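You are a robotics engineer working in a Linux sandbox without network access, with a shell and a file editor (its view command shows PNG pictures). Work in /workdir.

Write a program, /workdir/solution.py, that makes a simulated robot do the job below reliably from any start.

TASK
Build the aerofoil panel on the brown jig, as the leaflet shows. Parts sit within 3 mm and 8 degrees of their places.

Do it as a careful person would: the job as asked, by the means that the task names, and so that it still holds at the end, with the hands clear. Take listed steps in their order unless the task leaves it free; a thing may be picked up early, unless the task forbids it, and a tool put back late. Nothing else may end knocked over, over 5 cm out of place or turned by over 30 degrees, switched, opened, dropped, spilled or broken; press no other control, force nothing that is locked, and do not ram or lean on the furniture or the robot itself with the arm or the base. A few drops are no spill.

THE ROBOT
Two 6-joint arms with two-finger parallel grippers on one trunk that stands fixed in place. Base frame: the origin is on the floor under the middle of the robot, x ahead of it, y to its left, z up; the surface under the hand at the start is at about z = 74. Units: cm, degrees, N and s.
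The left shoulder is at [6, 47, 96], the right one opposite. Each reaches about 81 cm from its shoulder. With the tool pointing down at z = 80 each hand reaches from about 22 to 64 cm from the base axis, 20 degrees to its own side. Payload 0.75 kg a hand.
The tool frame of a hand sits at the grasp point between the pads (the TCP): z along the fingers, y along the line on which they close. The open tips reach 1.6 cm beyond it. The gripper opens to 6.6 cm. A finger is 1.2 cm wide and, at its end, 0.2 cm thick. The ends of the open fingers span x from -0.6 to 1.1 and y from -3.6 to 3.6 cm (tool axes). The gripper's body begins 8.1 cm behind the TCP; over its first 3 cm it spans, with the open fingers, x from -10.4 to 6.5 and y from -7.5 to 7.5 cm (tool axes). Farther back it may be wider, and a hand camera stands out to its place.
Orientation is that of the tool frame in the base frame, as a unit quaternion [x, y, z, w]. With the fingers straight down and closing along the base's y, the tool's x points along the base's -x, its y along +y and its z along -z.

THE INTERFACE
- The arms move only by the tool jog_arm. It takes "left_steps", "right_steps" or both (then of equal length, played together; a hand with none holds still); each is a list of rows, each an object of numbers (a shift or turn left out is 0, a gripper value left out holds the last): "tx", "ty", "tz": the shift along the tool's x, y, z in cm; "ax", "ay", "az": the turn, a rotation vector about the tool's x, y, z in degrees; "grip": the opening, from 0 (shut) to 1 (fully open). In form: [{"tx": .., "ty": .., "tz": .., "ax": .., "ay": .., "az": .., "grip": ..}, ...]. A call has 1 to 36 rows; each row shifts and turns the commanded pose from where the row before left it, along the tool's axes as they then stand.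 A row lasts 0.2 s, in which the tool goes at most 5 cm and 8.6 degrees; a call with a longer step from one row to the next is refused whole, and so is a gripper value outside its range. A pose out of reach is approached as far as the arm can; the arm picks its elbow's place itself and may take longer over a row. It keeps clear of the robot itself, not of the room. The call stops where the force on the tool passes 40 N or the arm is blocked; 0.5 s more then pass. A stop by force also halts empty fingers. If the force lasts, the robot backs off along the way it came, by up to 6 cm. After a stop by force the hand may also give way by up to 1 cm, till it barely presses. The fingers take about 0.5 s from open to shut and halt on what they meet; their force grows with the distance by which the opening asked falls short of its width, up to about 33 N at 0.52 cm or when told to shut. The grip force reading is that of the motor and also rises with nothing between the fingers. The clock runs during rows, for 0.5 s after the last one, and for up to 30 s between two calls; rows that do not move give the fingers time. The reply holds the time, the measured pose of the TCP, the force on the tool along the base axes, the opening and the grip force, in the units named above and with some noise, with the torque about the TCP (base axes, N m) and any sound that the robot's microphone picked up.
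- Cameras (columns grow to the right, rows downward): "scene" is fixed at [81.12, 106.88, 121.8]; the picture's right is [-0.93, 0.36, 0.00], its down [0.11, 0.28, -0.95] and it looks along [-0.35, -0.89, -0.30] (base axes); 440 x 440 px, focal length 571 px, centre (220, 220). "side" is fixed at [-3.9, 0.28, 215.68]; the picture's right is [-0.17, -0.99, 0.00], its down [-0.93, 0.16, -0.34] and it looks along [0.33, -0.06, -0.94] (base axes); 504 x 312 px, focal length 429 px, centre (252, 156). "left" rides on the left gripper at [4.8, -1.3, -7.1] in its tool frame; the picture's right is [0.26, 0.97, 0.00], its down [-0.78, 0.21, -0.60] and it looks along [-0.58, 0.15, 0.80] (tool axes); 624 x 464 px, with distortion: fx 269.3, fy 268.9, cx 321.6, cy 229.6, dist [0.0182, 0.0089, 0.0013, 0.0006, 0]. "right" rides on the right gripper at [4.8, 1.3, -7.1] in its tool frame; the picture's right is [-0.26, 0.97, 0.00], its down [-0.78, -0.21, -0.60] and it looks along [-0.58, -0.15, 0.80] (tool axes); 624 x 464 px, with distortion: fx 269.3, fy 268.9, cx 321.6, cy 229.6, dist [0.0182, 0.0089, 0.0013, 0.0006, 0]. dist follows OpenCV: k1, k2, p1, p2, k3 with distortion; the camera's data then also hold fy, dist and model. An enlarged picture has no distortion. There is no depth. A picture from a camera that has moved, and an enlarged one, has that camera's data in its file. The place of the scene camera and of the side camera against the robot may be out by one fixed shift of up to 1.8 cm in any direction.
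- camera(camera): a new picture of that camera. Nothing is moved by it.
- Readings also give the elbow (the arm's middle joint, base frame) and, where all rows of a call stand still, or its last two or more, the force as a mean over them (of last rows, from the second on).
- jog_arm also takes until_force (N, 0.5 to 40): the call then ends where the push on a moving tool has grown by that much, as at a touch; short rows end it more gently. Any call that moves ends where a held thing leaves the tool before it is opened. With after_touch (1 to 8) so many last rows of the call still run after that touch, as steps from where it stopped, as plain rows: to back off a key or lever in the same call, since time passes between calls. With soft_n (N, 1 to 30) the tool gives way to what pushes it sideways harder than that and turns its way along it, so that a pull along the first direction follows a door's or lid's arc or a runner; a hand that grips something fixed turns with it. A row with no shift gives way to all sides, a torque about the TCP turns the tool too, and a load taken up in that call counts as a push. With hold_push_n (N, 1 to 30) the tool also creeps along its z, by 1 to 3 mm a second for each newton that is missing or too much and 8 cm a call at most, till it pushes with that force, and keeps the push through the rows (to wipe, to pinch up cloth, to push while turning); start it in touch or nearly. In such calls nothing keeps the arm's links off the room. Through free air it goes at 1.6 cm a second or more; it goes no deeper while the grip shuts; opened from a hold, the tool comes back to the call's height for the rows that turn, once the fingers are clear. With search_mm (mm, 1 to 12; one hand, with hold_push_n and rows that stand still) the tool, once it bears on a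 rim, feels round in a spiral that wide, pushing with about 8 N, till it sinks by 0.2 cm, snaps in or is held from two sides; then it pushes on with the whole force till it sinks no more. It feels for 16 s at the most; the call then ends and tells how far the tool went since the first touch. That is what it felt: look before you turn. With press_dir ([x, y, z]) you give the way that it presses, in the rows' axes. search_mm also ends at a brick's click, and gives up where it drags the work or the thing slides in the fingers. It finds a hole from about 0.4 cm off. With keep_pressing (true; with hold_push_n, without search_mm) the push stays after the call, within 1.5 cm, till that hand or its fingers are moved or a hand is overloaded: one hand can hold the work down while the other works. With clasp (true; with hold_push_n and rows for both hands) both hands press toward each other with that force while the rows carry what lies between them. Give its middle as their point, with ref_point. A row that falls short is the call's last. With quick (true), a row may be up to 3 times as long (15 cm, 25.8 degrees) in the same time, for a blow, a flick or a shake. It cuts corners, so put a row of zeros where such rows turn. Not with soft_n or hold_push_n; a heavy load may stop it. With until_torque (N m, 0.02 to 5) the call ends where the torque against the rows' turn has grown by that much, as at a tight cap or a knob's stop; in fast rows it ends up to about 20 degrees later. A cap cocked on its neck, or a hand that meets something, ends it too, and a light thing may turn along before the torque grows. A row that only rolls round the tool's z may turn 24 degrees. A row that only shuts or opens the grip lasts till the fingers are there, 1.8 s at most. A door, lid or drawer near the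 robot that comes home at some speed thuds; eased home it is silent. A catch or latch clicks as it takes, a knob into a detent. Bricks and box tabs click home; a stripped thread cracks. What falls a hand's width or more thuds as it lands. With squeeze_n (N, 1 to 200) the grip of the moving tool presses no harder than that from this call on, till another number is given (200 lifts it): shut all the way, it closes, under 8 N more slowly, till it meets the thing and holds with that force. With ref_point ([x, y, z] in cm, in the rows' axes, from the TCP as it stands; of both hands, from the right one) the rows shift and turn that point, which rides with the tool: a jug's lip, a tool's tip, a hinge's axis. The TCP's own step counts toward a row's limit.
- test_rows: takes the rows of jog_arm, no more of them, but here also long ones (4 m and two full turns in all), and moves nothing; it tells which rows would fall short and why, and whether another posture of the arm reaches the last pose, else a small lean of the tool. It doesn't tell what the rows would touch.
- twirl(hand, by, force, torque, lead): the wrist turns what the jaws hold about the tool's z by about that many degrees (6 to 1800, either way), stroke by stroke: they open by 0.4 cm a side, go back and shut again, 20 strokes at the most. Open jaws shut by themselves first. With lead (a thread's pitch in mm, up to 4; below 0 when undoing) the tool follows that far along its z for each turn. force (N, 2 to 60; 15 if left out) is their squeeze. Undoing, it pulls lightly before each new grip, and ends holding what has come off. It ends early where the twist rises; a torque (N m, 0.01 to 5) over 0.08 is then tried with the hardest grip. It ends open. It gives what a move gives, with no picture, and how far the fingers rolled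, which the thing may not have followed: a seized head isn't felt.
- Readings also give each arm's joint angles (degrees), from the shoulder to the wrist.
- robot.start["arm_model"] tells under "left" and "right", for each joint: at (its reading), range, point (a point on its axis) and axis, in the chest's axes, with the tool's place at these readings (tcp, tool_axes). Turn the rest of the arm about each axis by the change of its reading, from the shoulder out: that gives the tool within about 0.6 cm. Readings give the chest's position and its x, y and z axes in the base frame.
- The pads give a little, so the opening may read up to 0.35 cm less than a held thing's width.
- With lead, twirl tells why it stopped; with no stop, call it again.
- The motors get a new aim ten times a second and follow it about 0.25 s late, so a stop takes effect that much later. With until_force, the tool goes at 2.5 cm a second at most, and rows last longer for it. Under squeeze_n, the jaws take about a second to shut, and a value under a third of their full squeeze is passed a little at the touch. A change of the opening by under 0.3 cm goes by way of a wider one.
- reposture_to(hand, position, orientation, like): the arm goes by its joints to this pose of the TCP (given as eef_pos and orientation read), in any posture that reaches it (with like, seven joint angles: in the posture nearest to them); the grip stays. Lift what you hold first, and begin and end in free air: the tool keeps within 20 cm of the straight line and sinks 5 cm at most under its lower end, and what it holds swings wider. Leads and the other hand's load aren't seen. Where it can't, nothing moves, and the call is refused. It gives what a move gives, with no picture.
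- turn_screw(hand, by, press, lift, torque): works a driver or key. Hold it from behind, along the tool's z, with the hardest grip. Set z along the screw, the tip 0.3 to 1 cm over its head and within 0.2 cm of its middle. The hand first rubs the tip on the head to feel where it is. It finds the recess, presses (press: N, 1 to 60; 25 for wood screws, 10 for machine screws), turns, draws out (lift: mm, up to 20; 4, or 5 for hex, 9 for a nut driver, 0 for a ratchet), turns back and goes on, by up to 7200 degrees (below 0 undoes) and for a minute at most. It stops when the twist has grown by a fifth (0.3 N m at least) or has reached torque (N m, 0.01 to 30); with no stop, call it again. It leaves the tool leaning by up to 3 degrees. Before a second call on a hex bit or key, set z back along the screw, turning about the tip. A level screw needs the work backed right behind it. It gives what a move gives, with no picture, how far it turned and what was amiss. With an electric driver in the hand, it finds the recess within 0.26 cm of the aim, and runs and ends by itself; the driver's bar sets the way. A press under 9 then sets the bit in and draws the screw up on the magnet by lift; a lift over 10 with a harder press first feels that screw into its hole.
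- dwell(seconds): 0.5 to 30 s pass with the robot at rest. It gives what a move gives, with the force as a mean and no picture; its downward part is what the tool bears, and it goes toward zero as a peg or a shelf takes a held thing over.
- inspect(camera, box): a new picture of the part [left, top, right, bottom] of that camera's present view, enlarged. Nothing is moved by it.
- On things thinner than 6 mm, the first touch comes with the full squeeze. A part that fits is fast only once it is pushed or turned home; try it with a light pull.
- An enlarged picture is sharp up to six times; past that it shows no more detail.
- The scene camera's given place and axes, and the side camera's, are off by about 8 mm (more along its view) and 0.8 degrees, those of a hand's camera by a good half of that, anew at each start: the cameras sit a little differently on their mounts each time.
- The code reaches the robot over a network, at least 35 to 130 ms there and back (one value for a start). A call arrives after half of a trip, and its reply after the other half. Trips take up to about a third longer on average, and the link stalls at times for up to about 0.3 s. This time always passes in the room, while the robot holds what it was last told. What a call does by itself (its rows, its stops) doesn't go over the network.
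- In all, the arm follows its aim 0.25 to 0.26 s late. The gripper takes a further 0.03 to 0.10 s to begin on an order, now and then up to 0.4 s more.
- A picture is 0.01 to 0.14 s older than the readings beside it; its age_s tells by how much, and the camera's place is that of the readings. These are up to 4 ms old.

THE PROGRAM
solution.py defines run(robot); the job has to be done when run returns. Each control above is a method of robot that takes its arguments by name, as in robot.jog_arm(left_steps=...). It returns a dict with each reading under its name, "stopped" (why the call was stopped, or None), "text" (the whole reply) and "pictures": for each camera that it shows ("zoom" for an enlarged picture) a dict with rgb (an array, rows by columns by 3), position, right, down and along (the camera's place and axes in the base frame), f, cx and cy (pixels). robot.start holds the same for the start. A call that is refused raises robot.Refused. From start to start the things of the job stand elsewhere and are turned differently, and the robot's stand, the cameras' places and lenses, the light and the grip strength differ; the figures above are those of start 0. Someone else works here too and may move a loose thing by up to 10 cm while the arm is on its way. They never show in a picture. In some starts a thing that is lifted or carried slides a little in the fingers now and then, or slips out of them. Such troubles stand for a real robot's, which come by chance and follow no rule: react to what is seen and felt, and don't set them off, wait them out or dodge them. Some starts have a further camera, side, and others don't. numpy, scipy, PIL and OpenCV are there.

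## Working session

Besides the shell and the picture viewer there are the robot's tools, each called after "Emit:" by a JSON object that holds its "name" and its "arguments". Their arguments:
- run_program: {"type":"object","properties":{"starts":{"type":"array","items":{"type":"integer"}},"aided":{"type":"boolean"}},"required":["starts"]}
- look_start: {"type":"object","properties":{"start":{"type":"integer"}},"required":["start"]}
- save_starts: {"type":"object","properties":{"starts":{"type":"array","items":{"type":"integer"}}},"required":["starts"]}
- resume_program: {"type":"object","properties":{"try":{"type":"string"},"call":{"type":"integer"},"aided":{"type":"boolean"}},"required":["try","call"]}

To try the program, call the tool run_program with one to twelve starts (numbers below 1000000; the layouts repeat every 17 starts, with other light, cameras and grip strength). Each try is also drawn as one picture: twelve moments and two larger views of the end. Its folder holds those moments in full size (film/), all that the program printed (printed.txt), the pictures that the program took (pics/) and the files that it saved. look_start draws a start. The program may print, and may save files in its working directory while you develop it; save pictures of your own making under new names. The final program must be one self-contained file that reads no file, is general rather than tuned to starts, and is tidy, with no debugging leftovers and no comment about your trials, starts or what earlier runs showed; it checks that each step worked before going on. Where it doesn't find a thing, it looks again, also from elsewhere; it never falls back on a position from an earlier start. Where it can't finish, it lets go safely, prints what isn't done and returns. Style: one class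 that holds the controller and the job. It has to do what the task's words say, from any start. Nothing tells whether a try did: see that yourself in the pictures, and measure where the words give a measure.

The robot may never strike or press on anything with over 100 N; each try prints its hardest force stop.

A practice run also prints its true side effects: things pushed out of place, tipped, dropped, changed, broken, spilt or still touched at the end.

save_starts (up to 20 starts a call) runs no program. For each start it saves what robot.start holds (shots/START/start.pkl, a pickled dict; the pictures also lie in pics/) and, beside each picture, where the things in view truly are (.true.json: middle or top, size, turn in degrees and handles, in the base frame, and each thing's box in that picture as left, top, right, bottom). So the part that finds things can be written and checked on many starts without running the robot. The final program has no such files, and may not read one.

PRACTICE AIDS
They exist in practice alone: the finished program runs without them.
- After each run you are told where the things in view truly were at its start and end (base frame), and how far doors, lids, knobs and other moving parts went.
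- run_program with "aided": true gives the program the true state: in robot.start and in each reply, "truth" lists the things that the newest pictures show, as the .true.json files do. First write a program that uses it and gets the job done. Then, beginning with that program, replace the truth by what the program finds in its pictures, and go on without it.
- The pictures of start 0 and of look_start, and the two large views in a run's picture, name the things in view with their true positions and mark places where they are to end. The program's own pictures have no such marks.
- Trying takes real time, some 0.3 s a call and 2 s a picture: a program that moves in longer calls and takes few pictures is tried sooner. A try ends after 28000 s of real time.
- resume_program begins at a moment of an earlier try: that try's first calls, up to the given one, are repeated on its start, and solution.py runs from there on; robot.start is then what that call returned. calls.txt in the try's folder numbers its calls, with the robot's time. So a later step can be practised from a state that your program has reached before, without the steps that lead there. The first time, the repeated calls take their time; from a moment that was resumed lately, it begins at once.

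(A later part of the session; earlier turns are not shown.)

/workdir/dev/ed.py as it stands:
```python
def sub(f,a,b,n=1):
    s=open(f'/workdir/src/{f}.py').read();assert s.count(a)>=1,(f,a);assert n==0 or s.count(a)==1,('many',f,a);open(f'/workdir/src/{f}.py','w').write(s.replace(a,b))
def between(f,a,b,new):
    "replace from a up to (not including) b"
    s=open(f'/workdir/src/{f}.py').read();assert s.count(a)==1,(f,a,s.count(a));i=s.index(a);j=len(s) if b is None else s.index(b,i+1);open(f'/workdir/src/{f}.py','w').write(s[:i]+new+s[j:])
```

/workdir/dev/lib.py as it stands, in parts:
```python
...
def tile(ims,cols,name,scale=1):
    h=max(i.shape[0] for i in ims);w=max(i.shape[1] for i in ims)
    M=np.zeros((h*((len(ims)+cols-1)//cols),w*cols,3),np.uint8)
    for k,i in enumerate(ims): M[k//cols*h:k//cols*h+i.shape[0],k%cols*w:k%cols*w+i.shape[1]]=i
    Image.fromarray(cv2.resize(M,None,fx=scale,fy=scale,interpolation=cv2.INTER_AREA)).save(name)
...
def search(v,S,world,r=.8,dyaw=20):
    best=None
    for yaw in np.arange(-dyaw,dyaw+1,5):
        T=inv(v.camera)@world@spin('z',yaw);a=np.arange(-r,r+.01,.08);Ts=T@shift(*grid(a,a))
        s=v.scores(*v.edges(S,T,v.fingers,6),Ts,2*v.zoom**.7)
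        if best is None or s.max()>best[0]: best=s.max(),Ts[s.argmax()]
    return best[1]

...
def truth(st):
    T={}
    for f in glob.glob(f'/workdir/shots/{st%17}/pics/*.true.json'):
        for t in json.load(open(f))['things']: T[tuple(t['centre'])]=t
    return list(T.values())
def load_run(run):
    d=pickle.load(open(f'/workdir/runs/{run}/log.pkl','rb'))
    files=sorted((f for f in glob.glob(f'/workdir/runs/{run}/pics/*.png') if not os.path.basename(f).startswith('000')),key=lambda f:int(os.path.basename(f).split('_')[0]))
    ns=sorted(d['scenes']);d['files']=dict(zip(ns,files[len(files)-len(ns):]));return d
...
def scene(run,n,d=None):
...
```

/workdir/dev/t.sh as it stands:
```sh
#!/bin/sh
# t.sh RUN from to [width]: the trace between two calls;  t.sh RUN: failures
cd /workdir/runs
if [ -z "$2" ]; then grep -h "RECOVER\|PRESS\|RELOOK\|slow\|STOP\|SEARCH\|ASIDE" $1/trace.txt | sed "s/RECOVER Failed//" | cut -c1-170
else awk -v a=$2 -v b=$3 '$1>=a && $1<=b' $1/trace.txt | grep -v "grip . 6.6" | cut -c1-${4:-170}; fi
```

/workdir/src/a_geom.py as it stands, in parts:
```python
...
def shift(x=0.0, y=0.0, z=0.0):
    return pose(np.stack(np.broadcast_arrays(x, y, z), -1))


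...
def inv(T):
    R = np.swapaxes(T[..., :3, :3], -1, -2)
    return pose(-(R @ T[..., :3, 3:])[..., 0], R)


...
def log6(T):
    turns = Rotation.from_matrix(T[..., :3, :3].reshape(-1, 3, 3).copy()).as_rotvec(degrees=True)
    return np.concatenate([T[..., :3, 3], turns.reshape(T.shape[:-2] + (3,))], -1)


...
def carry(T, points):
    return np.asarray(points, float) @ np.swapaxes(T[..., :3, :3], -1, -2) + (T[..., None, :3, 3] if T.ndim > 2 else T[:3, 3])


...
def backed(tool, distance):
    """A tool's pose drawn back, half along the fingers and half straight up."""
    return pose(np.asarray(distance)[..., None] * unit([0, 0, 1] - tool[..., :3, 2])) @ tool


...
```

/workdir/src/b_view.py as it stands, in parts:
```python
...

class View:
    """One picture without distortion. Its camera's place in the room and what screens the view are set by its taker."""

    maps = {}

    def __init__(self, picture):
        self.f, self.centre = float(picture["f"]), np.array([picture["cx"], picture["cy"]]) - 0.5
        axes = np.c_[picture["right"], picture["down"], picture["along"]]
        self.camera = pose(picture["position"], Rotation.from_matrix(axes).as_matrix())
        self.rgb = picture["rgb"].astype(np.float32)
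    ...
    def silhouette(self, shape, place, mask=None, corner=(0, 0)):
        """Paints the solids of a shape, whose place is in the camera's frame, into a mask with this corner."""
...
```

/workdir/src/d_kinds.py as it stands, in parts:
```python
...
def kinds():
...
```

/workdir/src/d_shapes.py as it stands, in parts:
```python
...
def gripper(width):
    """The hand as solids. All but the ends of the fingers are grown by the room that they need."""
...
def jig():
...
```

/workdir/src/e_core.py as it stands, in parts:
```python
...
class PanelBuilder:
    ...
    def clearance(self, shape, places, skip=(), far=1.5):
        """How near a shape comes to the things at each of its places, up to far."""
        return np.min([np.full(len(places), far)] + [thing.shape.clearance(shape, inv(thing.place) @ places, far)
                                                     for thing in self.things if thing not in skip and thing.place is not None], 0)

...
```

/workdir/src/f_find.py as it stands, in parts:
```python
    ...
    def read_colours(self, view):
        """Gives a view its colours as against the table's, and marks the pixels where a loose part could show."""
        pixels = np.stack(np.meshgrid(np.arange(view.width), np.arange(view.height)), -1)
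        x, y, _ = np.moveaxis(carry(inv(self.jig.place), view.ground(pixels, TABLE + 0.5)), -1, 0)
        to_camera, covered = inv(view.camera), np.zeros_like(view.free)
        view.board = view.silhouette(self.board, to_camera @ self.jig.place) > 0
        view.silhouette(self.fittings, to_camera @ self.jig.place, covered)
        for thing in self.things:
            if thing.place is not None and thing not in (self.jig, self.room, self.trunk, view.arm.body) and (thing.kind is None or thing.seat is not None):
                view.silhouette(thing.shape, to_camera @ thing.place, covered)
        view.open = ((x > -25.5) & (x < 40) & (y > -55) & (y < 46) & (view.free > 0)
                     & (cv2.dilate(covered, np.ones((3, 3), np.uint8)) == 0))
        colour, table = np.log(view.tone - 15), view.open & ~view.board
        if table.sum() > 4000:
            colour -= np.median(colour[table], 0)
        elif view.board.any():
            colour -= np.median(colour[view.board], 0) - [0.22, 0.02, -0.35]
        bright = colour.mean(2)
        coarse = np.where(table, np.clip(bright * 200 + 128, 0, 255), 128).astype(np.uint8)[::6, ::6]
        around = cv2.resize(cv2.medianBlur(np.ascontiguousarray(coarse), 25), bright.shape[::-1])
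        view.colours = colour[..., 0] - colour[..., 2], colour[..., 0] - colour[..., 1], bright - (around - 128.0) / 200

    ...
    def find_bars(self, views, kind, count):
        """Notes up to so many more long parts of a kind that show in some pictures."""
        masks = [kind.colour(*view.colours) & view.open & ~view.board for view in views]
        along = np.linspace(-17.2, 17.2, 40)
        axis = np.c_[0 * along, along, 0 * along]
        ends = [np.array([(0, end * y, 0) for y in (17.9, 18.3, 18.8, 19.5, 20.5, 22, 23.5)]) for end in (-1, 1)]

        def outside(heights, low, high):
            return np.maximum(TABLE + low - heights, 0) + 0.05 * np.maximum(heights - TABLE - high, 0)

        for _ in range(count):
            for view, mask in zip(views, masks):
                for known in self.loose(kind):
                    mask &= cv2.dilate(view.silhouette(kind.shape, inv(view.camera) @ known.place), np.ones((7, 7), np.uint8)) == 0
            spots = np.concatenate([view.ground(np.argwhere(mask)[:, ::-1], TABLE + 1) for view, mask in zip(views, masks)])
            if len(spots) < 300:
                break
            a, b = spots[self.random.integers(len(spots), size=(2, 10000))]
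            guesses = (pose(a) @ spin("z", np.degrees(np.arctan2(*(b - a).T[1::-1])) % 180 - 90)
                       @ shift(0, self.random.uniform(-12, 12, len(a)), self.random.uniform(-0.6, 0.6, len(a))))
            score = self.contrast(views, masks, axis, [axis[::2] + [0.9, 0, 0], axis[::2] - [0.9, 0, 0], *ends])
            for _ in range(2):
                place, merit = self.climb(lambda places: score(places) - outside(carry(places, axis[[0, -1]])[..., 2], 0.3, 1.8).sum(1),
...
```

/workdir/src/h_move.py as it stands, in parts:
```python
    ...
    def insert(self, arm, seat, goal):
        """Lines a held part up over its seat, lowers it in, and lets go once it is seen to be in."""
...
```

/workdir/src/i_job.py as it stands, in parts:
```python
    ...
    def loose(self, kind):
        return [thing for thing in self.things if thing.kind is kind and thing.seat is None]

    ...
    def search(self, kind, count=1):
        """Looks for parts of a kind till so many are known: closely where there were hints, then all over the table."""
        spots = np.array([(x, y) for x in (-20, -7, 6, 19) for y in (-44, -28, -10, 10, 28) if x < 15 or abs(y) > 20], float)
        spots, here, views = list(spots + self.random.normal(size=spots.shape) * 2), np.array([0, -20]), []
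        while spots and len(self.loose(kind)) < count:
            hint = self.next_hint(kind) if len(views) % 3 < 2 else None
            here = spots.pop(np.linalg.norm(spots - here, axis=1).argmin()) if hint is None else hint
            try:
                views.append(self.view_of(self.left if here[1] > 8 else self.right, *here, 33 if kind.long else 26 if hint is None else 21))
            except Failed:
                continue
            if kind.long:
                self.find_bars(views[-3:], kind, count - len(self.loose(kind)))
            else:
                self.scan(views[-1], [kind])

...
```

View /workdir/tmp/m.png

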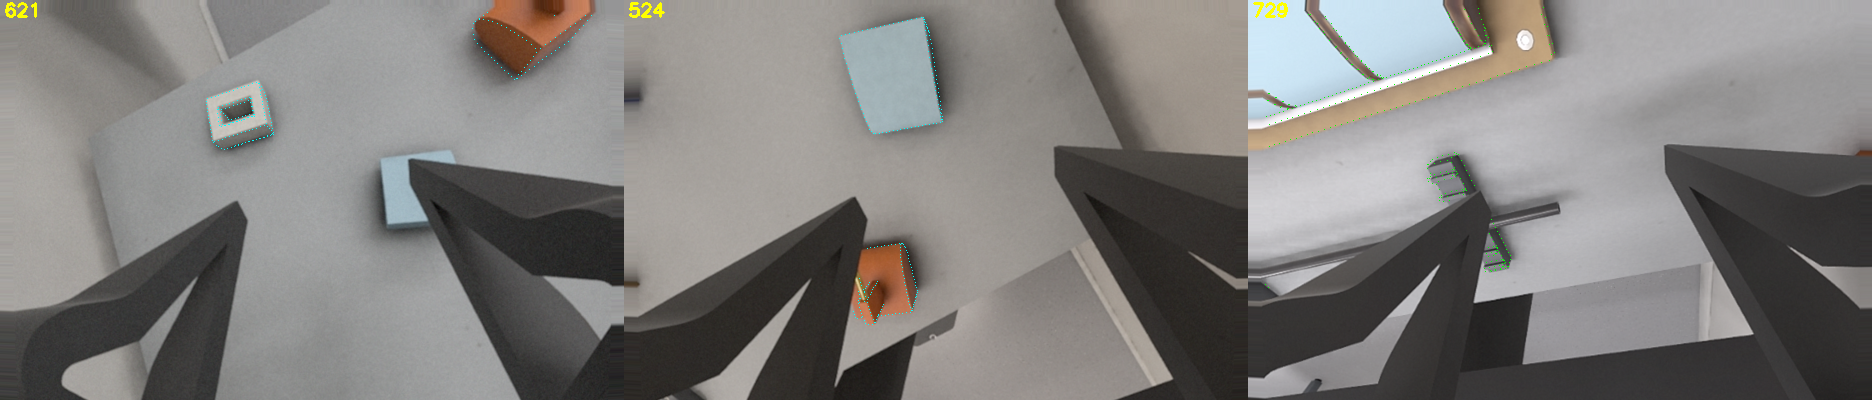

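```bash
cd /workdir; cat dev/lib.py dev/v.py; ls dev; dev/t.sh 031_start107 0 60 200 | grep note; dev/t.sh 031_start107 769 830 200 | grep -v "steady\|grip" | head -8; grep -a "note carbon\|note spruce" runs/031_*/trace.txt runs/028_*/trace.txt | awk '$2<70{printf "%s %s %s | ", substr($1,6,12),$4,$6}'
```

```text
import pickle,time,sys
exec(''.join(open(f'/workdir/src/{n}.py').read() for n in('a_geom','b_view','c_arm','d_shapes','d_kinds','e_core','f_find','g_plan','h_move','i_job','y_debug')))
def load_shots(run):
    out={}
    for k,s in pickle.load(open(f'/workdir/runs/{run}/log.pkl','rb'))[1].items():
        v=View(s['pic']);v.camera,v.fingers,v.zoom,v.info=s['camera'],s['fingers'],s['zoom'],s;out[k]=v;v.free=v.valid.copy()
        for t in v.pixel(v.fingers): cv2.fillConvexPoly(v.free,np.clip(t,-3000,3000).astype(np.int32),0)
    return out
def ortho(v,T,u,w,ppc=90,name=None,items=()):
    "plane x-z of the frame T (in room)"
    U,W=np.meshgrid(np.arange(*u,1/ppc),np.arange(w[1],w[0],-1/ppc))
    P=carry(T,np.stack([U,0*U,W],-1))
    im=np.clip(v.sample(v.rgb,v.project(P)),0,255)
    im=(255*(im/255)**.7).astype(np.uint8).copy()
    for a in range(int(np.ceil(u[0])),int(u[1])+1):
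        x=int(round((a-u[0])*ppc));im[::4,min(x,im.shape[1]-1)]=(255,0,0);cv2.putText(im,str(a),(x+2,12),0,.45,(255,0,0))
    for a in range(int(np.ceil(w[0])),int(w[1])+1):
        y=int(round((w[1]-a)*ppc));im[min(y,im.shape[0]-1),::4]=(255,0,0);cv2.putText(im,str(a),(2,y-2),0,.45,(255,0,0))
    for poly in items:
        for a,b in zip(poly,np.roll(poly,-1,0)):
            for t in np.linspace(0,1,int(np.linalg.norm(np.subtract(a,b))*ppc/4)+2):
                p=np.array(a)*(1-t)+np.array(b)*t
                x,y=int(round((p[0]-u[0])*ppc)),int(round((w[1]-p[1])*ppc))
                if 0<=x<im.shape[1] and 0<=y<im.shape[0]: im[y,x]=(0,255,0)
    if name: Image.fromarray(im).save(name)
    return im
def tile(ims,cols,name,scale=1):
    h=max(i.shape[0] for i in ims);w=max(i.shape[1] for i in ims)
    M=np.zeros((h*((len(ims)+cols-1)//cols),w*cols,3),np.uint8)
    for k,i in enumerate(ims): M[k//cols*h:k//cols*h+i.shape[0],k%cols*w:k%cols*w+i.shape[1]]=i
    Image.fromarray(cv2.resize(M,None,fx=scale,fy=scale,interpolation=cv2.INTER_AREA)).save(name)
def bundle(make,par,free,views,places,reaches=(6,4,3,2,2),sig=(.15,.25),extra=None,part=(1,1,.01,.01,.01,5),world=None):
    """places: of the shape in each camera (start); world: the shape's place in the room (common prior)"""
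    par=dict(par);places=list(places);nv=len(views)
    for reach in reaches:
        S=make(par);others=[make({**par,f:par[f]+1e-4}) for f in free];obs=[]
        for v,T in zip(views,places):
            scr=v.fingers if extra is None else np.concatenate([v.fingers,carry(inv(v.camera),extra)])
            P,N=v.edges(S,T,scr,2)
            a,b=S.edges[:,0],S.edges[:,1];d=b-a
            t=np.clip(((P[:,None]-a)*d).sum(2)/np.maximum((d*d).sum(1),1e-9),0,1);i=np.linalg.norm(a+t[...,None]*d-P[:,None],axis=2).argmin(1);t=t[np.arange(len(P)),i][:,None]
            D=np.array([(o.edges[i,0]*(1-t)+o.edges[i,1]*t-P)/1e-4 for o in others]).reshape(len(free),len(P),3)
            C=carry(T,P);z=v.zoom**.7;o,s=v.steps_across(v.pixel(C),N,reach*z)
            g=np.c_[N,-(N*C[:,:2]).sum(1)/C[:,2]]*(v.f/C[:,2:])@T[:3,:3]
            obs.append((o/z,np.clip((s-.03)/.08,0,1),np.c_[g,np.radians(np.cross(P,g)),np.einsum('knd,nd->nk',D,g)]/z))
        x=np.zeros(6*nv+6+len(free))
        for it in range(12):
            w0=max(.5,reach*1.0*.75**it);H=np.eye(len(x))*1.;b=np.zeros(len(x));st=[]
            ii=np.arange(6*nv,6*nv+6);H[ii,ii]+=1/np.array(part)**2
            for k,(o,s,A) in enumerate(obs):
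                ii=np.r_[6*k:6*k+6,6*nv+6:len(x)]
                r=o-(A@x[ii])[:,None];w=s*np.exp(-(r/w0)**2);j=w.argmax(1);a=np.arange(len(j));r=r[a,j];w=w[a,j]
                H[np.ix_(ii,ii)]+=A.T@(A*w[:,None])*2;b[ii]+=A.T@(w*r)*2;st.append((len(r),(w>.2).mean(),np.sqrt((w*r*r).sum()/max(w.sum(),1e-9))))
                e=log6(inv(places[k])@inv(views[k].camera)@world);W=np.linalg.inv(doubt(*sig));ii=np.r_[6*k:6*k+6,6*nv:6*nv+6];A=np.c_[np.eye(6),-np.eye(6)]
                H[np.ix_(ii,ii)]+=A.T@W@A;b[ii]+=A.T@W@(e-A@x[ii])
            x+=np.linalg.solve(H,b)
        places=[T@exp6(x[6*k:6*k+6]) for k,T in enumerate(places)];world=world@exp6(x[6*nv:6*nv+6])
        for i,f in enumerate(free): par[f]+=x[6*nv+6+i]
    sd=np.sqrt(np.diag(np.linalg.inv(H)))[6*nv+6:]
    print(' '.join(f'{k}={par[k]:.3f}'+(f'({s:.2f})' if s>.012 else '') for k,s in zip(free,sd)))
    print(' '.join(f'[{n} {a:.2f} {r:.2f}]' for n,a,r in st), log6(world))
    print(np.array([log6(inv(world)@v.camera@T) for v,T in zip(views,places)]))
    return par,places,world
def search(v,S,world,r=.8,dyaw=20):
    best=None
    for yaw in np.arange(-dyaw,dyaw+1,5):
        T=inv(v.camera)@world@spin('z',yaw);a=np.arange(-r,r+.01,.08);Ts=T@shift(*grid(a,a))
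        s=v.scores(*v.edges(S,T,v.fingers,6),Ts,2*v.zoom**.7)
        if best is None or s.max()>best[0]: best=s.max(),Ts[s.argmax()]
    return best[1]

import json,glob
class Stub: pass
def builder(st,J=None):
    r=Stub();r.start=pickle.load(open(f'/workdir/shots/{st%17}/start.pkl','rb'));B=PanelBuilder(r)
    if J is not None: B.jig.place=J;B.furnish()
    return B
def truth(st):
    T={}
    for f in glob.glob(f'/workdir/shots/{st%17}/pics/*.true.json'):
        for t in json.load(open(f))['things']: T[tuple(t['centre'])]=t
    return list(T.values())
def load_run(run):
    d=pickle.load(open(f'/workdir/runs/{run}/log.pkl','rb'))
    files=sorted((f for f in glob.glob(f'/workdir/runs/{run}/pics/*.png') if not os.path.basename(f).startswith('000')),key=lambda f:int(os.path.basename(f).split('_')[0]))
    ns=sorted(d['scenes']);d['files']=dict(zip(ns,files[len(files)-len(ns):]));return d
_B={}
def scene(run,n,d=None):
    "builder with the world as at picture n, and the view"
    d=d or load_run(run);s=d['scenes'][n];f=d['files'][n]
    pic=json.load(open(f[:-3]+'json'));pic['rgb']=np.array(Image.open(f).convert('RGB'))
    st=int(run.split('start')[1].split('_')[0]);B=_B.get(st) or builder(st);_B[st]=B
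    B.things=B.things[:8];B.jig.place=s['jig'];B.reference=B.jig.shape
    if s['jig'] is not None: B.furnish()
    for k,T in s['fixtures'].items(): getattr(B,k).place=T
    for a,(w,T) in zip(B.arms,s['bodies']): a.body.shape,a.body.place,a.width,a.held=gripper(opened(w,0)),T,w,None
    arm=getattr(B,s['arm']);arm.mount=s['mount']
    for name,T,seated,held in s['things']:
        t=Thing(B.kinds[name].shape,T,B.kinds[name]);t.seat=True if seated else None;B.things.append(t)
        if seated and 'rib' in name: B.reference=Shape().add(B.reference,np.eye(4)).add(t.shape,inv(B.jig.place)@T)
        if held:
            a=arm if s['hold'] is not None else B.other(arm);a.held=t;a.hold=inv(a.body.place)@T
    v=View(pic);v.camera,v.arm=s['camera'],arm;v.fingers=carry(inv(arm.mount),arm.body.shape.triangles);v.free=v.valid.copy()
    for t in v.pixel(v.fingers): cv2.fillConvexPoly(v.free,np.clip(t,-3000,3000).astype(np.int32),0)
    return B,v
def draw(B,v,scale=1,gamma=.75):
    im=(255*(np.clip(v.rgb,0,255)/255)**gamma).astype(np.uint8);im=cv2.resize(im,None,fx=scale,fy=scale,interpolation=cv2.INTER_CUBIC)
    for t in B.things:
        if t.place is None or not len(t.shape.edges): continue
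        T=inv(v.camera)@t.place;P,_,_=v.edges(t.shape,T,B.screens(v,t),3.5/scale)
        c=(255,0,255) if B.holder(t) else (0,255,255) if t.kind and t.seat is None else (0,255,0)
        for u in (v.pixel(carry(T,P))+.5)*scale-.5: im[int(round(u[1])),int(round(u[0]))]=c
    return im
"v.py RUN n.. [s=scale] [c=l,t,r,b] [raw=1] [cols=3]"
from lib import *
run=sys.argv[1];o=dict(a.split('=') for a in sys.argv[2:] if '=' in a);d=load_run(run);sc=float(o.get('s',1));ims=[]
for n in [int(a) for a in sys.argv[2:] if '=' not in a]:
    n=min(d['scenes'],key=lambda k:abs(k-n-.1));B,v=scene(run,n,d)
    if 'raw' in o: B.things=[]
    im=draw(B,v,sc);l,t,r,b=(np.array(eval(o.get('c','0,0,624,400')))*sc).astype(int);im=im[t:b,l:r].copy();cv2.putText(im,str(n),(4,16),0,.6,(255,255,0),2);ims.append(im)
tile(ims,min(len(ims),int(o.get('cols',3))),'/workdir/tmp/m.png')
a1.py
a10.py
a11.py
a12.py
a13.py
a2.py
a3.py
a4.py
a5.py
a6.py
a7.py
a8.py
a9.py
b1.py
b10.py
b2.py
b3.py
b4.py
b5.py
b6.py
b7.py
b8.py
b9.py
c1.py
c2.py
c3.py
c4.py
c5.py
c6.py
c7.py
c8.py
c9.py
cat.py
d1.py
d2.py
d3.py
d4.py
d5.py
d6.py
e1.py
e2.py
e3.py
e30.py
e4.py
ed.py
exp_base.py
fin.py
h1.py
lib.py
off.py
ofit.py
old
p0_geom.py
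p1.py
p1_arm.py
q1.py
r1.py
s1.py
sag.py
t.sh
t1.py
v.py
w1.py
w2.py
  48  note foam block 2.06 [18.71 -32.40 -1.78][-.0 -.0 -45.5] True
  48  note foam block 2.06 [12.42 -45.04 -1.85][.2 -.2 -165.2] True
  48  note foam block 1.93 [7.83 -33.83 -1.84][.0 -.2 97.4] True
  50  note foam block 2.06 [18.79 -32.18 -1.74][.2 -.0 -45.4] True
  52  note foam block 2.02 [7.85 -33.70 -1.82][-.2 -.1 97.3] True
  52  note foam block 1.76 [-3.45 -47.14 -1.91][-.0 .1 179.9] True
  54  note foam block 1.87 [-3.77 -47.13 -1.88][.2 -.3 -179.7] True
  54  note foam block 1.74 [-15.06 -49.62 -1.86][-.1 .2 6.9] True
  54  note tray 1.78 [.16 -27.69 -1.88][-.3 .1 141.3] True
  54  note servo 2.28 [-8.80 -40.58 -1.86][-.0 -.0 15.4] True
  56  note foam block 1.95 [-15.12 -49.61 -1.86][.0 .0 7.2] True
  56  note foam block 1.94 [-13.63 -22.92 -1.90][.2 -.1 -29.9] True
  56  note pitot block 1.88 [-19.79 -36.96 -1.79][-.2 .6 138.7] True
  58  note foam block 1.94 [-14.00 -22.79 -1.87][.0 -.0 -29.6] True
  58  note pitot block 1.95 [-19.70 -37.10 -1.85][.1 -.1 137.5] True
  58  note spruce spar 1.92 [-11.91 .23 -1.25][-1.7 -1.4 -.0] True
  58  note spruce spar 1.85 [-21.03 -.17 -.10][.2 .8 -3.9] True
  60  note carbon tube 1.55 [-8.47 -19.18 -.93][-.9 -.9 89.8] True
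 769   track r FAILED [.42 .52] [.49 -.02 -.05][.1 -.0 -.1] @ [8.89 -18.78 -1.50][.2 -.2 -90.1]
 769   again 1.70 [.00 .00 .00 .00 .00 .00]
 769  RECOVER Failed('a carbon tube is not where it was')
 769  SEARCH carbon tube 1
 777  note carbon tube 1.68 [-17.10 .54 -.31][-.2 -.0 -.0] True
 777  PICK right tip[.0 4.6 -.4] z[.0 .0 -1.0] cam[-.0 1.0 .0]
 779   track r ok [.98 .95] [-.01 -.02 -.01][.1 -.0 .1] @ [-17.11 .52 -.33][-.1 -.0 .0]
 779   again 1.68 [-.01 -.02 -.01 .12 -.00 .08]
031_start100 spruce 1.82 | 031_start100 spruce 1.81 | 031_start100 carbon 1.74 | 031_start101 spruce 1.95 | 031_start101 spruce 1.63 | 031_start101 carbon 1.74 | 031_start102 spruce 1.95 | 031_start102 spruce 1.81 | 031_start102 carbon 1.72 | 031_start103 spruce 1.95 | 031_start103 spruce 1.66 | 031_start103 carbon 1.71 | 031_start104 spruce 1.89 | 031_start104 spruce 1.82 | 031_start104 carbon 1.74 | 031_start105 spruce 1.82 | 031_start105 spruce 1.80 | 031_start105 carbon 1.69 | 031_start106 spruce 1.95 | 031_start106 spruce 1.69 | 031_start106 carbon 1.74 | 031_start107 spruce 1.92 | 031_start107 spruce 1.85 | 031_start107 carbon 1.55 | 031_start108 spruce 1.94 | 031_start108 spruce 1.82 | 031_start108 carbon 1.72 | 031_start11/ spruce 1.95 | 031_start11/ spruce 1.80 | 031_start11/ carbon 1.68 | 031_start2/t spruce 1.90 | 031_start2/t spruce 1.83 | 031_start2/t carbon 1.72 | 031_start6/t spruce 1.94 | 031_start6/t spruce 1.82 | 031_start6/t carbon 1.71 | 028_start1/t spruce 1.95 | 028_start1/t spruce 1.74 | 028_start1/t carbon 1.71 | 028_start11/ spruce 1.95 | 028_start11/ spruce 1.79 | 028_start11/ carbon 1.70 | 028_start12/ spruce 1.84 | 028_start12/ spruce 1.83 | 028_start12/ carbon 1.72 | 028_start13/ spruce 1.87 | 028_start13/ spruce 1.82 | 028_start13/ carbon 1.71 | 028_start14/ spruce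 1.83 | 028_start14/ spruce 1.67 | 028_start14/ carbon 1.71 | 028_start16/ spruce 1.96 | 028_start16/ spruce 1.81 | 028_start16/ carbon 1.74 | 028_start2/t spruce 1.91 | 028_start2/t spruce 1.83 | 028_start2/t carbon 1.71 | 028_start3/t spruce 1.82 | 028_start3/t spruce 1.77 | 028_start3/t carbon 1.71 | 028_start6/t spruce 1.94 | 028_start6/t spruce 1.82 | 028_start6/t carbon 1.54 | 028_start7/t spruce 1.82 | 028_start7/t spruce 1.81 | 028_start7/t carbon 1.78 | 028_start8/t spruce 1.83 | 028_start8/t spruce 1.80 | 028_start8/t carbon 1.66 | 028_start9/t spruce 1.83 | 028_start9/t spruce 1.72 | 028_start9/t carbon 1.75 | 
```

```bash
cd /workdir/dev; cat > g1.py <<'P'
from lib import *
run=sys.argv[1];d=load_run(run);ns=sorted(d['scenes'])
print([(n,d['scenes'][n]['arm'][0]) for n in ns if n<62])
vs=[]
for n in map(int,sys.argv[2:]):
    B,v=scene(run,n,d);B.things=[t for t in B.things if not(t.kind and t.kind.long)];B.read_colours(v);vs.append(v)
k=B.kinds['carbon tube'];ims=[]
for v in vs:
    m=k.colour(*v.colours)&v.open&~v.board;im=np.clip(v.rgb,0,255).astype(np.uint8);ims+=[im.copy()];im[m]=(255,0,0);ims+=[im]
tile(ims,2,'../tmp/m.png',.8)
P
python g1.py 031_start107 44 58
```

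```text
[(5, 'r'), (7, 'r'), (9, 'r'), (11, 'r'), (13, 'r'), (15, 'r'), (17, 'r'), (19, 'r'), (22, 'l'), (24, 'l'), (26, 'l'), (28, 'l'), (30, 'l'), (32, 'l'), (34, 'l'), (36, 'l'), (39, 'l'), (41, 'l'), (43, 'l'), (45, 'l'), (48, 'r'), (50, 'r'), (52, 'r'), (54, 'r'), (56, 'r'), (58, 'r'), (60, 'r')]Traceback (most recent call last):
  File "/workdir/dev/g1.py", line 6, in <module>
    B,v=scene(run,n,d);B.things=[t for t in B.things if not(t.kind and t.kind.long)];B.read_colours(v);vs.append(v)
        ~~~~~^^^^^^^^^
  File "/workdir/dev/lib.py", line 90, in scene
    d=d or load_run(run);s=d['scenes'][n];f=d['files'][n]
                           ~~~~~~~~~~~^^^
KeyError: 44
```

View /workdir/tmp/m.png

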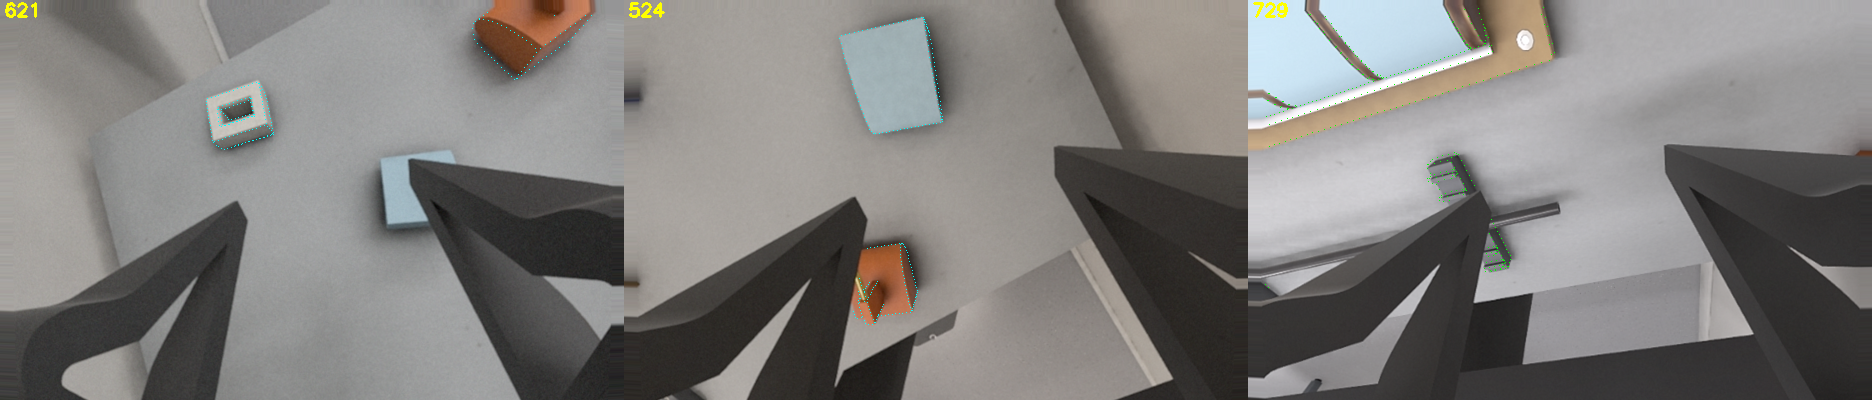

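```bash
cd /workdir/dev; python g1.py 031_start107 45 58 60 >/dev/null
```

```text
(no output)
```

View /workdir/tmp/m.png

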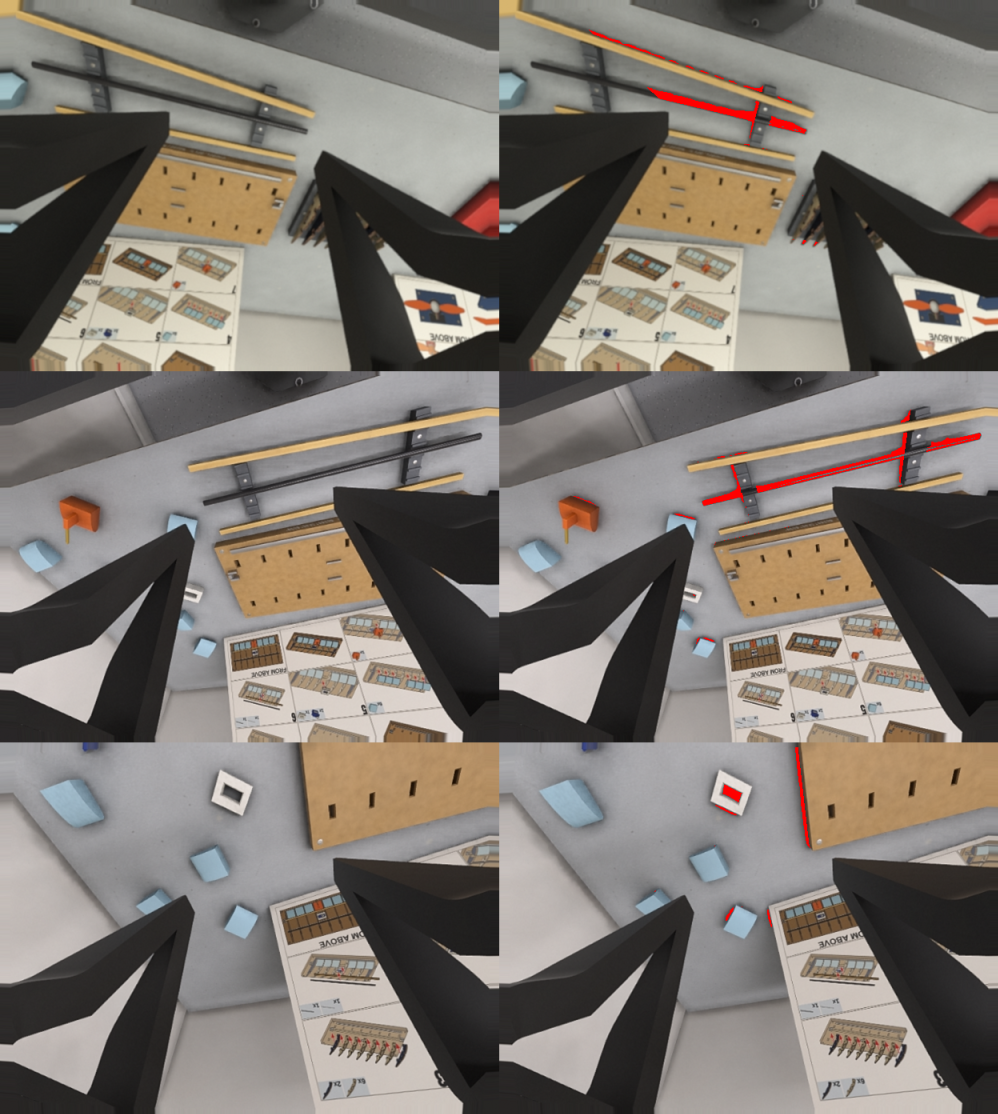

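```bash
cd /workdir/dev; cat > g2.py <<'P'
from lib import *
B,v=scene('031_start107',45);B.read_colours(v)
for t in B.things:
    if t.place is not None:
        m=v.silhouette(t.shape,inv(v.camera)@t.place);print(t.kind.name if t.kind else len(t.shape.solids),m[95,100],m.mean().round(2),end=' | ')
print(v.open[95,100],[c[93:99,100].round(2) for c in v.colours], v.rgb[93:99,100].round())
print(v.open[120,230],[c[118:126,230].round(2) for c in v.colours])
P
python g2.py
```

```text
10 0 0.11 | 3 1 0.73 | 1 0 0.04 | 1 0 0.18 | 1 0 0.03 | 14 0 0.01 | 8 0 0.0 | 8 0 0.72 | plywood rib 0 0.0 | end rib 0 0.0 | plywood rib 0 0.0 | plywood rib 0 0.0 | plywood rib 0 0.0 | end rib 0 0.0 | plywood rib 0 0.0 | plywood rib 0 0.0 | False [array([-0.01, -0.  ,  0.01,  0.01,  0.01, -0.  ], dtype=float32), array([0.01, 0.02, 0.03, 0.03, 0.02, 0.01], dtype=float32), array([-1.22, -1.17, -1.1 , -1.05, -0.98, -0.75])] [[40. 40. 38.]
 [45. 43. 42.]
 [49. 47. 45.]
 [52. 50. 47.]
 [54. 53. 49.]
 [70. 69. 65.]]
True [array([-0.02, -0.02, -0.02, -0.02, -0.01, -0.  ,  0.01,  0.02], dtype=float32), array([-0.01, -0.01, -0.  , -0.  , -0.  ,  0.01,  0.02,  0.02], dtype=float32), array([-0.34, -0.45, -0.53, -0.58, -0.66, -0.84, -1.05, -1.12])]
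```

```bash
cd /workdir; python - <<'P'
import sys; sys.path.insert(0,'dev')
from ed import *
between('f_find','''        masks = [kind.colour(*view.colours) & view.open & ~view.board for view in views]''','        along = np.linspace(-17.2',
'''        masks = [(cv2.morphologyEx(kind.colour(*view.colours).astype(np.uint8), cv2.MORPH_CLOSE, np.ones((4, 4), np.uint8)) > 0)
                 & view.open & ~grown(view.board, 13) for view in views]
''')
sub('f_find','''                for known in self.loose(kind):
                    mask &= cv2.dilate(view.silhouette(kind.shape, inv(view.camera) @ known.place), np.ones((7, 7), np.uint8)) == 0
''','''                for known in self.things:
                    if known.kind and known.kind.long:
                        mask &= ~grown(view.silhouette(known.shape, inv(view.camera) @ known.place), 7)
''')
sub('f_find','''        view.open = ((x > -25.5) & (x < 40) & (y > -55) & (y < 46) & (view.free > 0)
                     & (cv2.dilate(covered, np.ones((3, 3), np.uint8)) == 0))''','''        view.open = (x > -25.5) & (x < 40) & (y > -55) & (y < 46) & (view.free > 0) & ~grown(covered, 3)''')
sub('f_find','''(cv2.morphologyEx(kind.colour(*view.colours).astype(np.uint8), cv2.MORPH_CLOSE, np.ones((4, 4), np.uint8)) > 0)
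                 & view.open & ~grown(view.board, 13) for view in views]''','''closed(kind.colour(*view.colours), 3) & view.open & ~grown(view.board, 13) for view in views]''')
sub('b_view','''class View:
''','''def grown(mask, size):
    return cv2.dilate(mask.astype(np.uint8), np.ones((size, size), np.uint8)) > 0


def closed(mask, size):
    """A mask with its gaps filled; ~closed(~mask) is one without its specks."""
    return ~grown(~grown(mask, size), size)


class View:
''')
sub('i_job','''spots, here, views = list(spots + self.random.normal(size=spots.shape) * 2), np.array([0, -20]), []''',
'''spots, here, views = list(spots + self.random.normal(size=spots.shape) * 2), np.array([-20, 0] if kind.long else [0, -20]), []''')
P
cd dev; cat > g3.py <<'P'
from lib import *
import re
for run in sorted(r for r in os.listdir('../runs') if r[:3] in sys.argv[1:]):
    d=load_run(run);ns=sorted(d['scenes']);st=int(run.split('start')[1])
    tr=open(f'../runs/{run}/trace.txt').read();n2=int(re.search(r'(\d+) +note spruce',tr).group(1))
    n1=[n for n in ns if n<n2 and d['scenes'][n]['arm']=='left'][-1];vs=[]
    for n in (n1,n2):
        B,v=scene(run,n,d);B.things=[t for t in B.things if not(t.kind and t.kind.long)];B.read_colours(v);vs.append(v)
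    B.find_bars(vs,B.kinds['spruce spar'],2);B.find_bars(vs,B.kinds['carbon tube'],1)
    T=truth(st);jx=[t for t in T if 'tube' in t['name']][0]['centre'];off=np.array([jx[0]+17.3,jx[1],0])
    out=''
    for t in B.things:
        if t.kind and t.kind.long:
            p=(inv(B.jig.place)@t.place)[:3,3]+[-.2,0,75.85];e=min((p+off-q['centre'] for q in T if q['name']==t.kind.name),key=np.linalg.norm)
            out+=f' {t.kind.name[0]} {t.merit:.2f} {e.round(1)}'
    print(run,out)
P
python g3.py 031 028
```

```text
028_start1  s 1.86 [-0.3  0.6  1.3] s 1.79 [ 0.3  3.5 -0.4]
028_start11  s 1.91 [0.  0.1 0.1] s 1.59 [0.  0.2 0.1]
028_start12  s 1.79 [ 0.  -0.1  0. ] s 1.67 [ 0.4  4.7 -0.7]
028_start13  s 1.74 [ 0.1 -0.1 -0.1] s 1.63 [0.  0.  0.2]
028_start14  s 1.73 [ 0.  -0.3  0. ] s 1.57 [0.  0.1 0.1] c 1.63 [ 0.2  0.8 -0.4]
028_start16  s 1.91 [-0.1  0.1  1. ] s 1.70 [ 0.  -0.1  0.1] c 1.72 [-0.  0.  0.]
028_start2  s 1.82 [ 0.1 -0.1  0. ] s 1.81 [ 0.  -0.1 -0.1] c 1.52 [-0.2  8.4 -1.1]
028_start3  c 1.57 [ 0.1  0.1 -0.2]
028_start6  s 1.86 [-0.1  0.1  0.2] s 1.78 [-0.  -0.3  0. ] c 1.72 [-0.3 -0.2 -0.2]
028_start7  s 1.65 [ 0.1 -0.  -0. ]
028_start8  s 1.79 [-0. -0.  0.] s 1.55 [-0.  -0.1  0.1] c 1.51 [-0.2 -0.2 -0.1]
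028_start9  s 1.78 [0.1 0.2 0. ] s 1.67 [-0.   0.3  0. ] c 1.56 [ 0.1  0.2 -0. ]
031_start100  s 1.82 [-0.  0.  0.] s 1.81 [0.2 0.1 0.1] c 1.75 [-0.  0. -0.]
031_start101  s 1.95 [-0.  -0.1  0.1] s 1.63 [0.  0.  0.1] c 1.76 [0. 0. 0.]
031_start102  s 1.95 [ 0.  -0.1  0. ] s 1.81 [ 0.1 -0.   0.1] c 1.74 [-0. -0. -0.]
031_start103  s 1.95 [-0.   0.1  0.1] s 1.66 [ 0.1 -0.1  0. ] c 1.73 [0. 0. 0.]
031_start104  s 1.89 [-0.  -0.   0.1] s 1.83 [-0. -0. -0.] c 1.76 [-0.  0. -0.]
031_start105  s 1.82 [0. 0. 0.] s 1.80 [0.2 0.  0.1] c 1.71 [0. 0. 0.]
031_start106  s 1.94 [0.  0.  0.1] s 1.69 [0.  0.  0.1] c 1.79 [-0.  -0.   0.1]
031_start107  s 1.92 [-0.3  0.   0.3] s 1.85 [-0.1 -0.2  0.1] c 1.79 [-0.1 -0.2 -0. ]
031_start108  s 1.94 [-0.2 -0.4  0.5] s 1.82 [-0.  -0.   0.1] c 1.74 [-0.   0.1  0.1]
031_start11  s 1.95 [-0.   0.1 -0.1] s 1.80 [0.1 0.  0.1] c 1.71 [-0.   0.1  0. ]
031_start2  s 1.90 [ 0.1 -0.1  0. ] s 1.83 [ 0.  -0.  -0.1] c 1.73 [ 0.  -0.1 -0.1]
031_start6  s 1.94 [-0.  -0.1  0.1] s 1.83 [-0.  -0.   0.1] c 1.74 [-0. -0.  0.]
```

```bash
cd /workdir/dev; cat > g4.py <<'P'
from lib import *
run='031_start104';d=load_run(run);n=max(k for k in d['scenes'] if k<643);B,v=scene(run,n,d)
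th=B.right.held;B.right.held=None;th.place=shift(z=-4)@th.place;print(log6(inv(B.jig.place)@th.place))
for g in th.kind.grasps:
    if np.allclose(g[0][:3,2],[.707,0,-.707],atol=.01) and np.allclose(carry(g[0],(.24,0,1.62)),[1.1,0,2],atol=.06) and g[0][0,0]<0:
        T=backed(th.place@g[0],np.array([6.5,5.5,4.5,3.5,2.5,0]))
        for t in B.things:
            if t.place is not None and t is not B.right.body:
                c=t.shape.clearance(gripper(5.5),inv(t.place)@T,1.5)
                if c.min()<1.5: print(t.kind.name if t.kind else B.things.index(t),c)
P
python g4.py
```

```text
[-14.29 -32.82  -1.84   0.21  -0.33 100.29]
1 [-0.78 -0.4  -0.02  0.36  0.74  1.5 ]
foam block [1.5  1.5  1.5  1.5  1.34 0.67]
```

```bash
cd /workdir; grep -n "def grown" -A8 src/b_view.py | head -12; grep -n "before = backed" -B4 -A8 src/h_move.py; grep -n "def open_to_look" -A5 src/h_move.py
```

```text
8:def grown(mask, size):
9-    return cv2.dilate(mask.astype(np.uint8), np.ones((size, size), np.uint8)) > 0
10-
11-
12-def closed(mask, size):
13-    """A mask with its gaps filled; ~closed(~mask) is one without its specks."""
14-    return ~grown(~grown(mask, size), size)
15-
16-
96-    def pick(self, arm, thing, place, grasp):
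97-        """Looks at a part once more from close by and, if it lies as planned for, takes and lifts it."""
98-        thing.place = place
99-        self.park(self.other(arm))
100:        before = backed(place @ grasp[0], np.array([6.5, 5.5, 4.5, 3.5]))
101-        self.find_again(self.open_to_look(arm, before[(arm.room(arm.joints(before)) > 0).argmax()], grasp[1]), thing)
102-        distance, angle = apart(place, thing.place)
103-        if distance < 1.0 and angle < 10:
104-            self.close_on(arm, thing, grasp, backed)
105-            self.glide(arm, shift(z=5) @ arm.tool())
106-            self.measure_hold(arm, fresh=True)
107-
108-    def hand_over(self, giver, taker, place, grasp):
91:    def open_to_look(self, arm, pose_there, width):
92-        wide = self.free_room(arm, pose_there[None], 6.6)[0] > 0.5
93-        self.travel(arm, pose_there, width=6.6 if wide else opened(width))
94-        return self.look(arm)
95-
96-    def pick(self, arm, thing, place, grasp):
```

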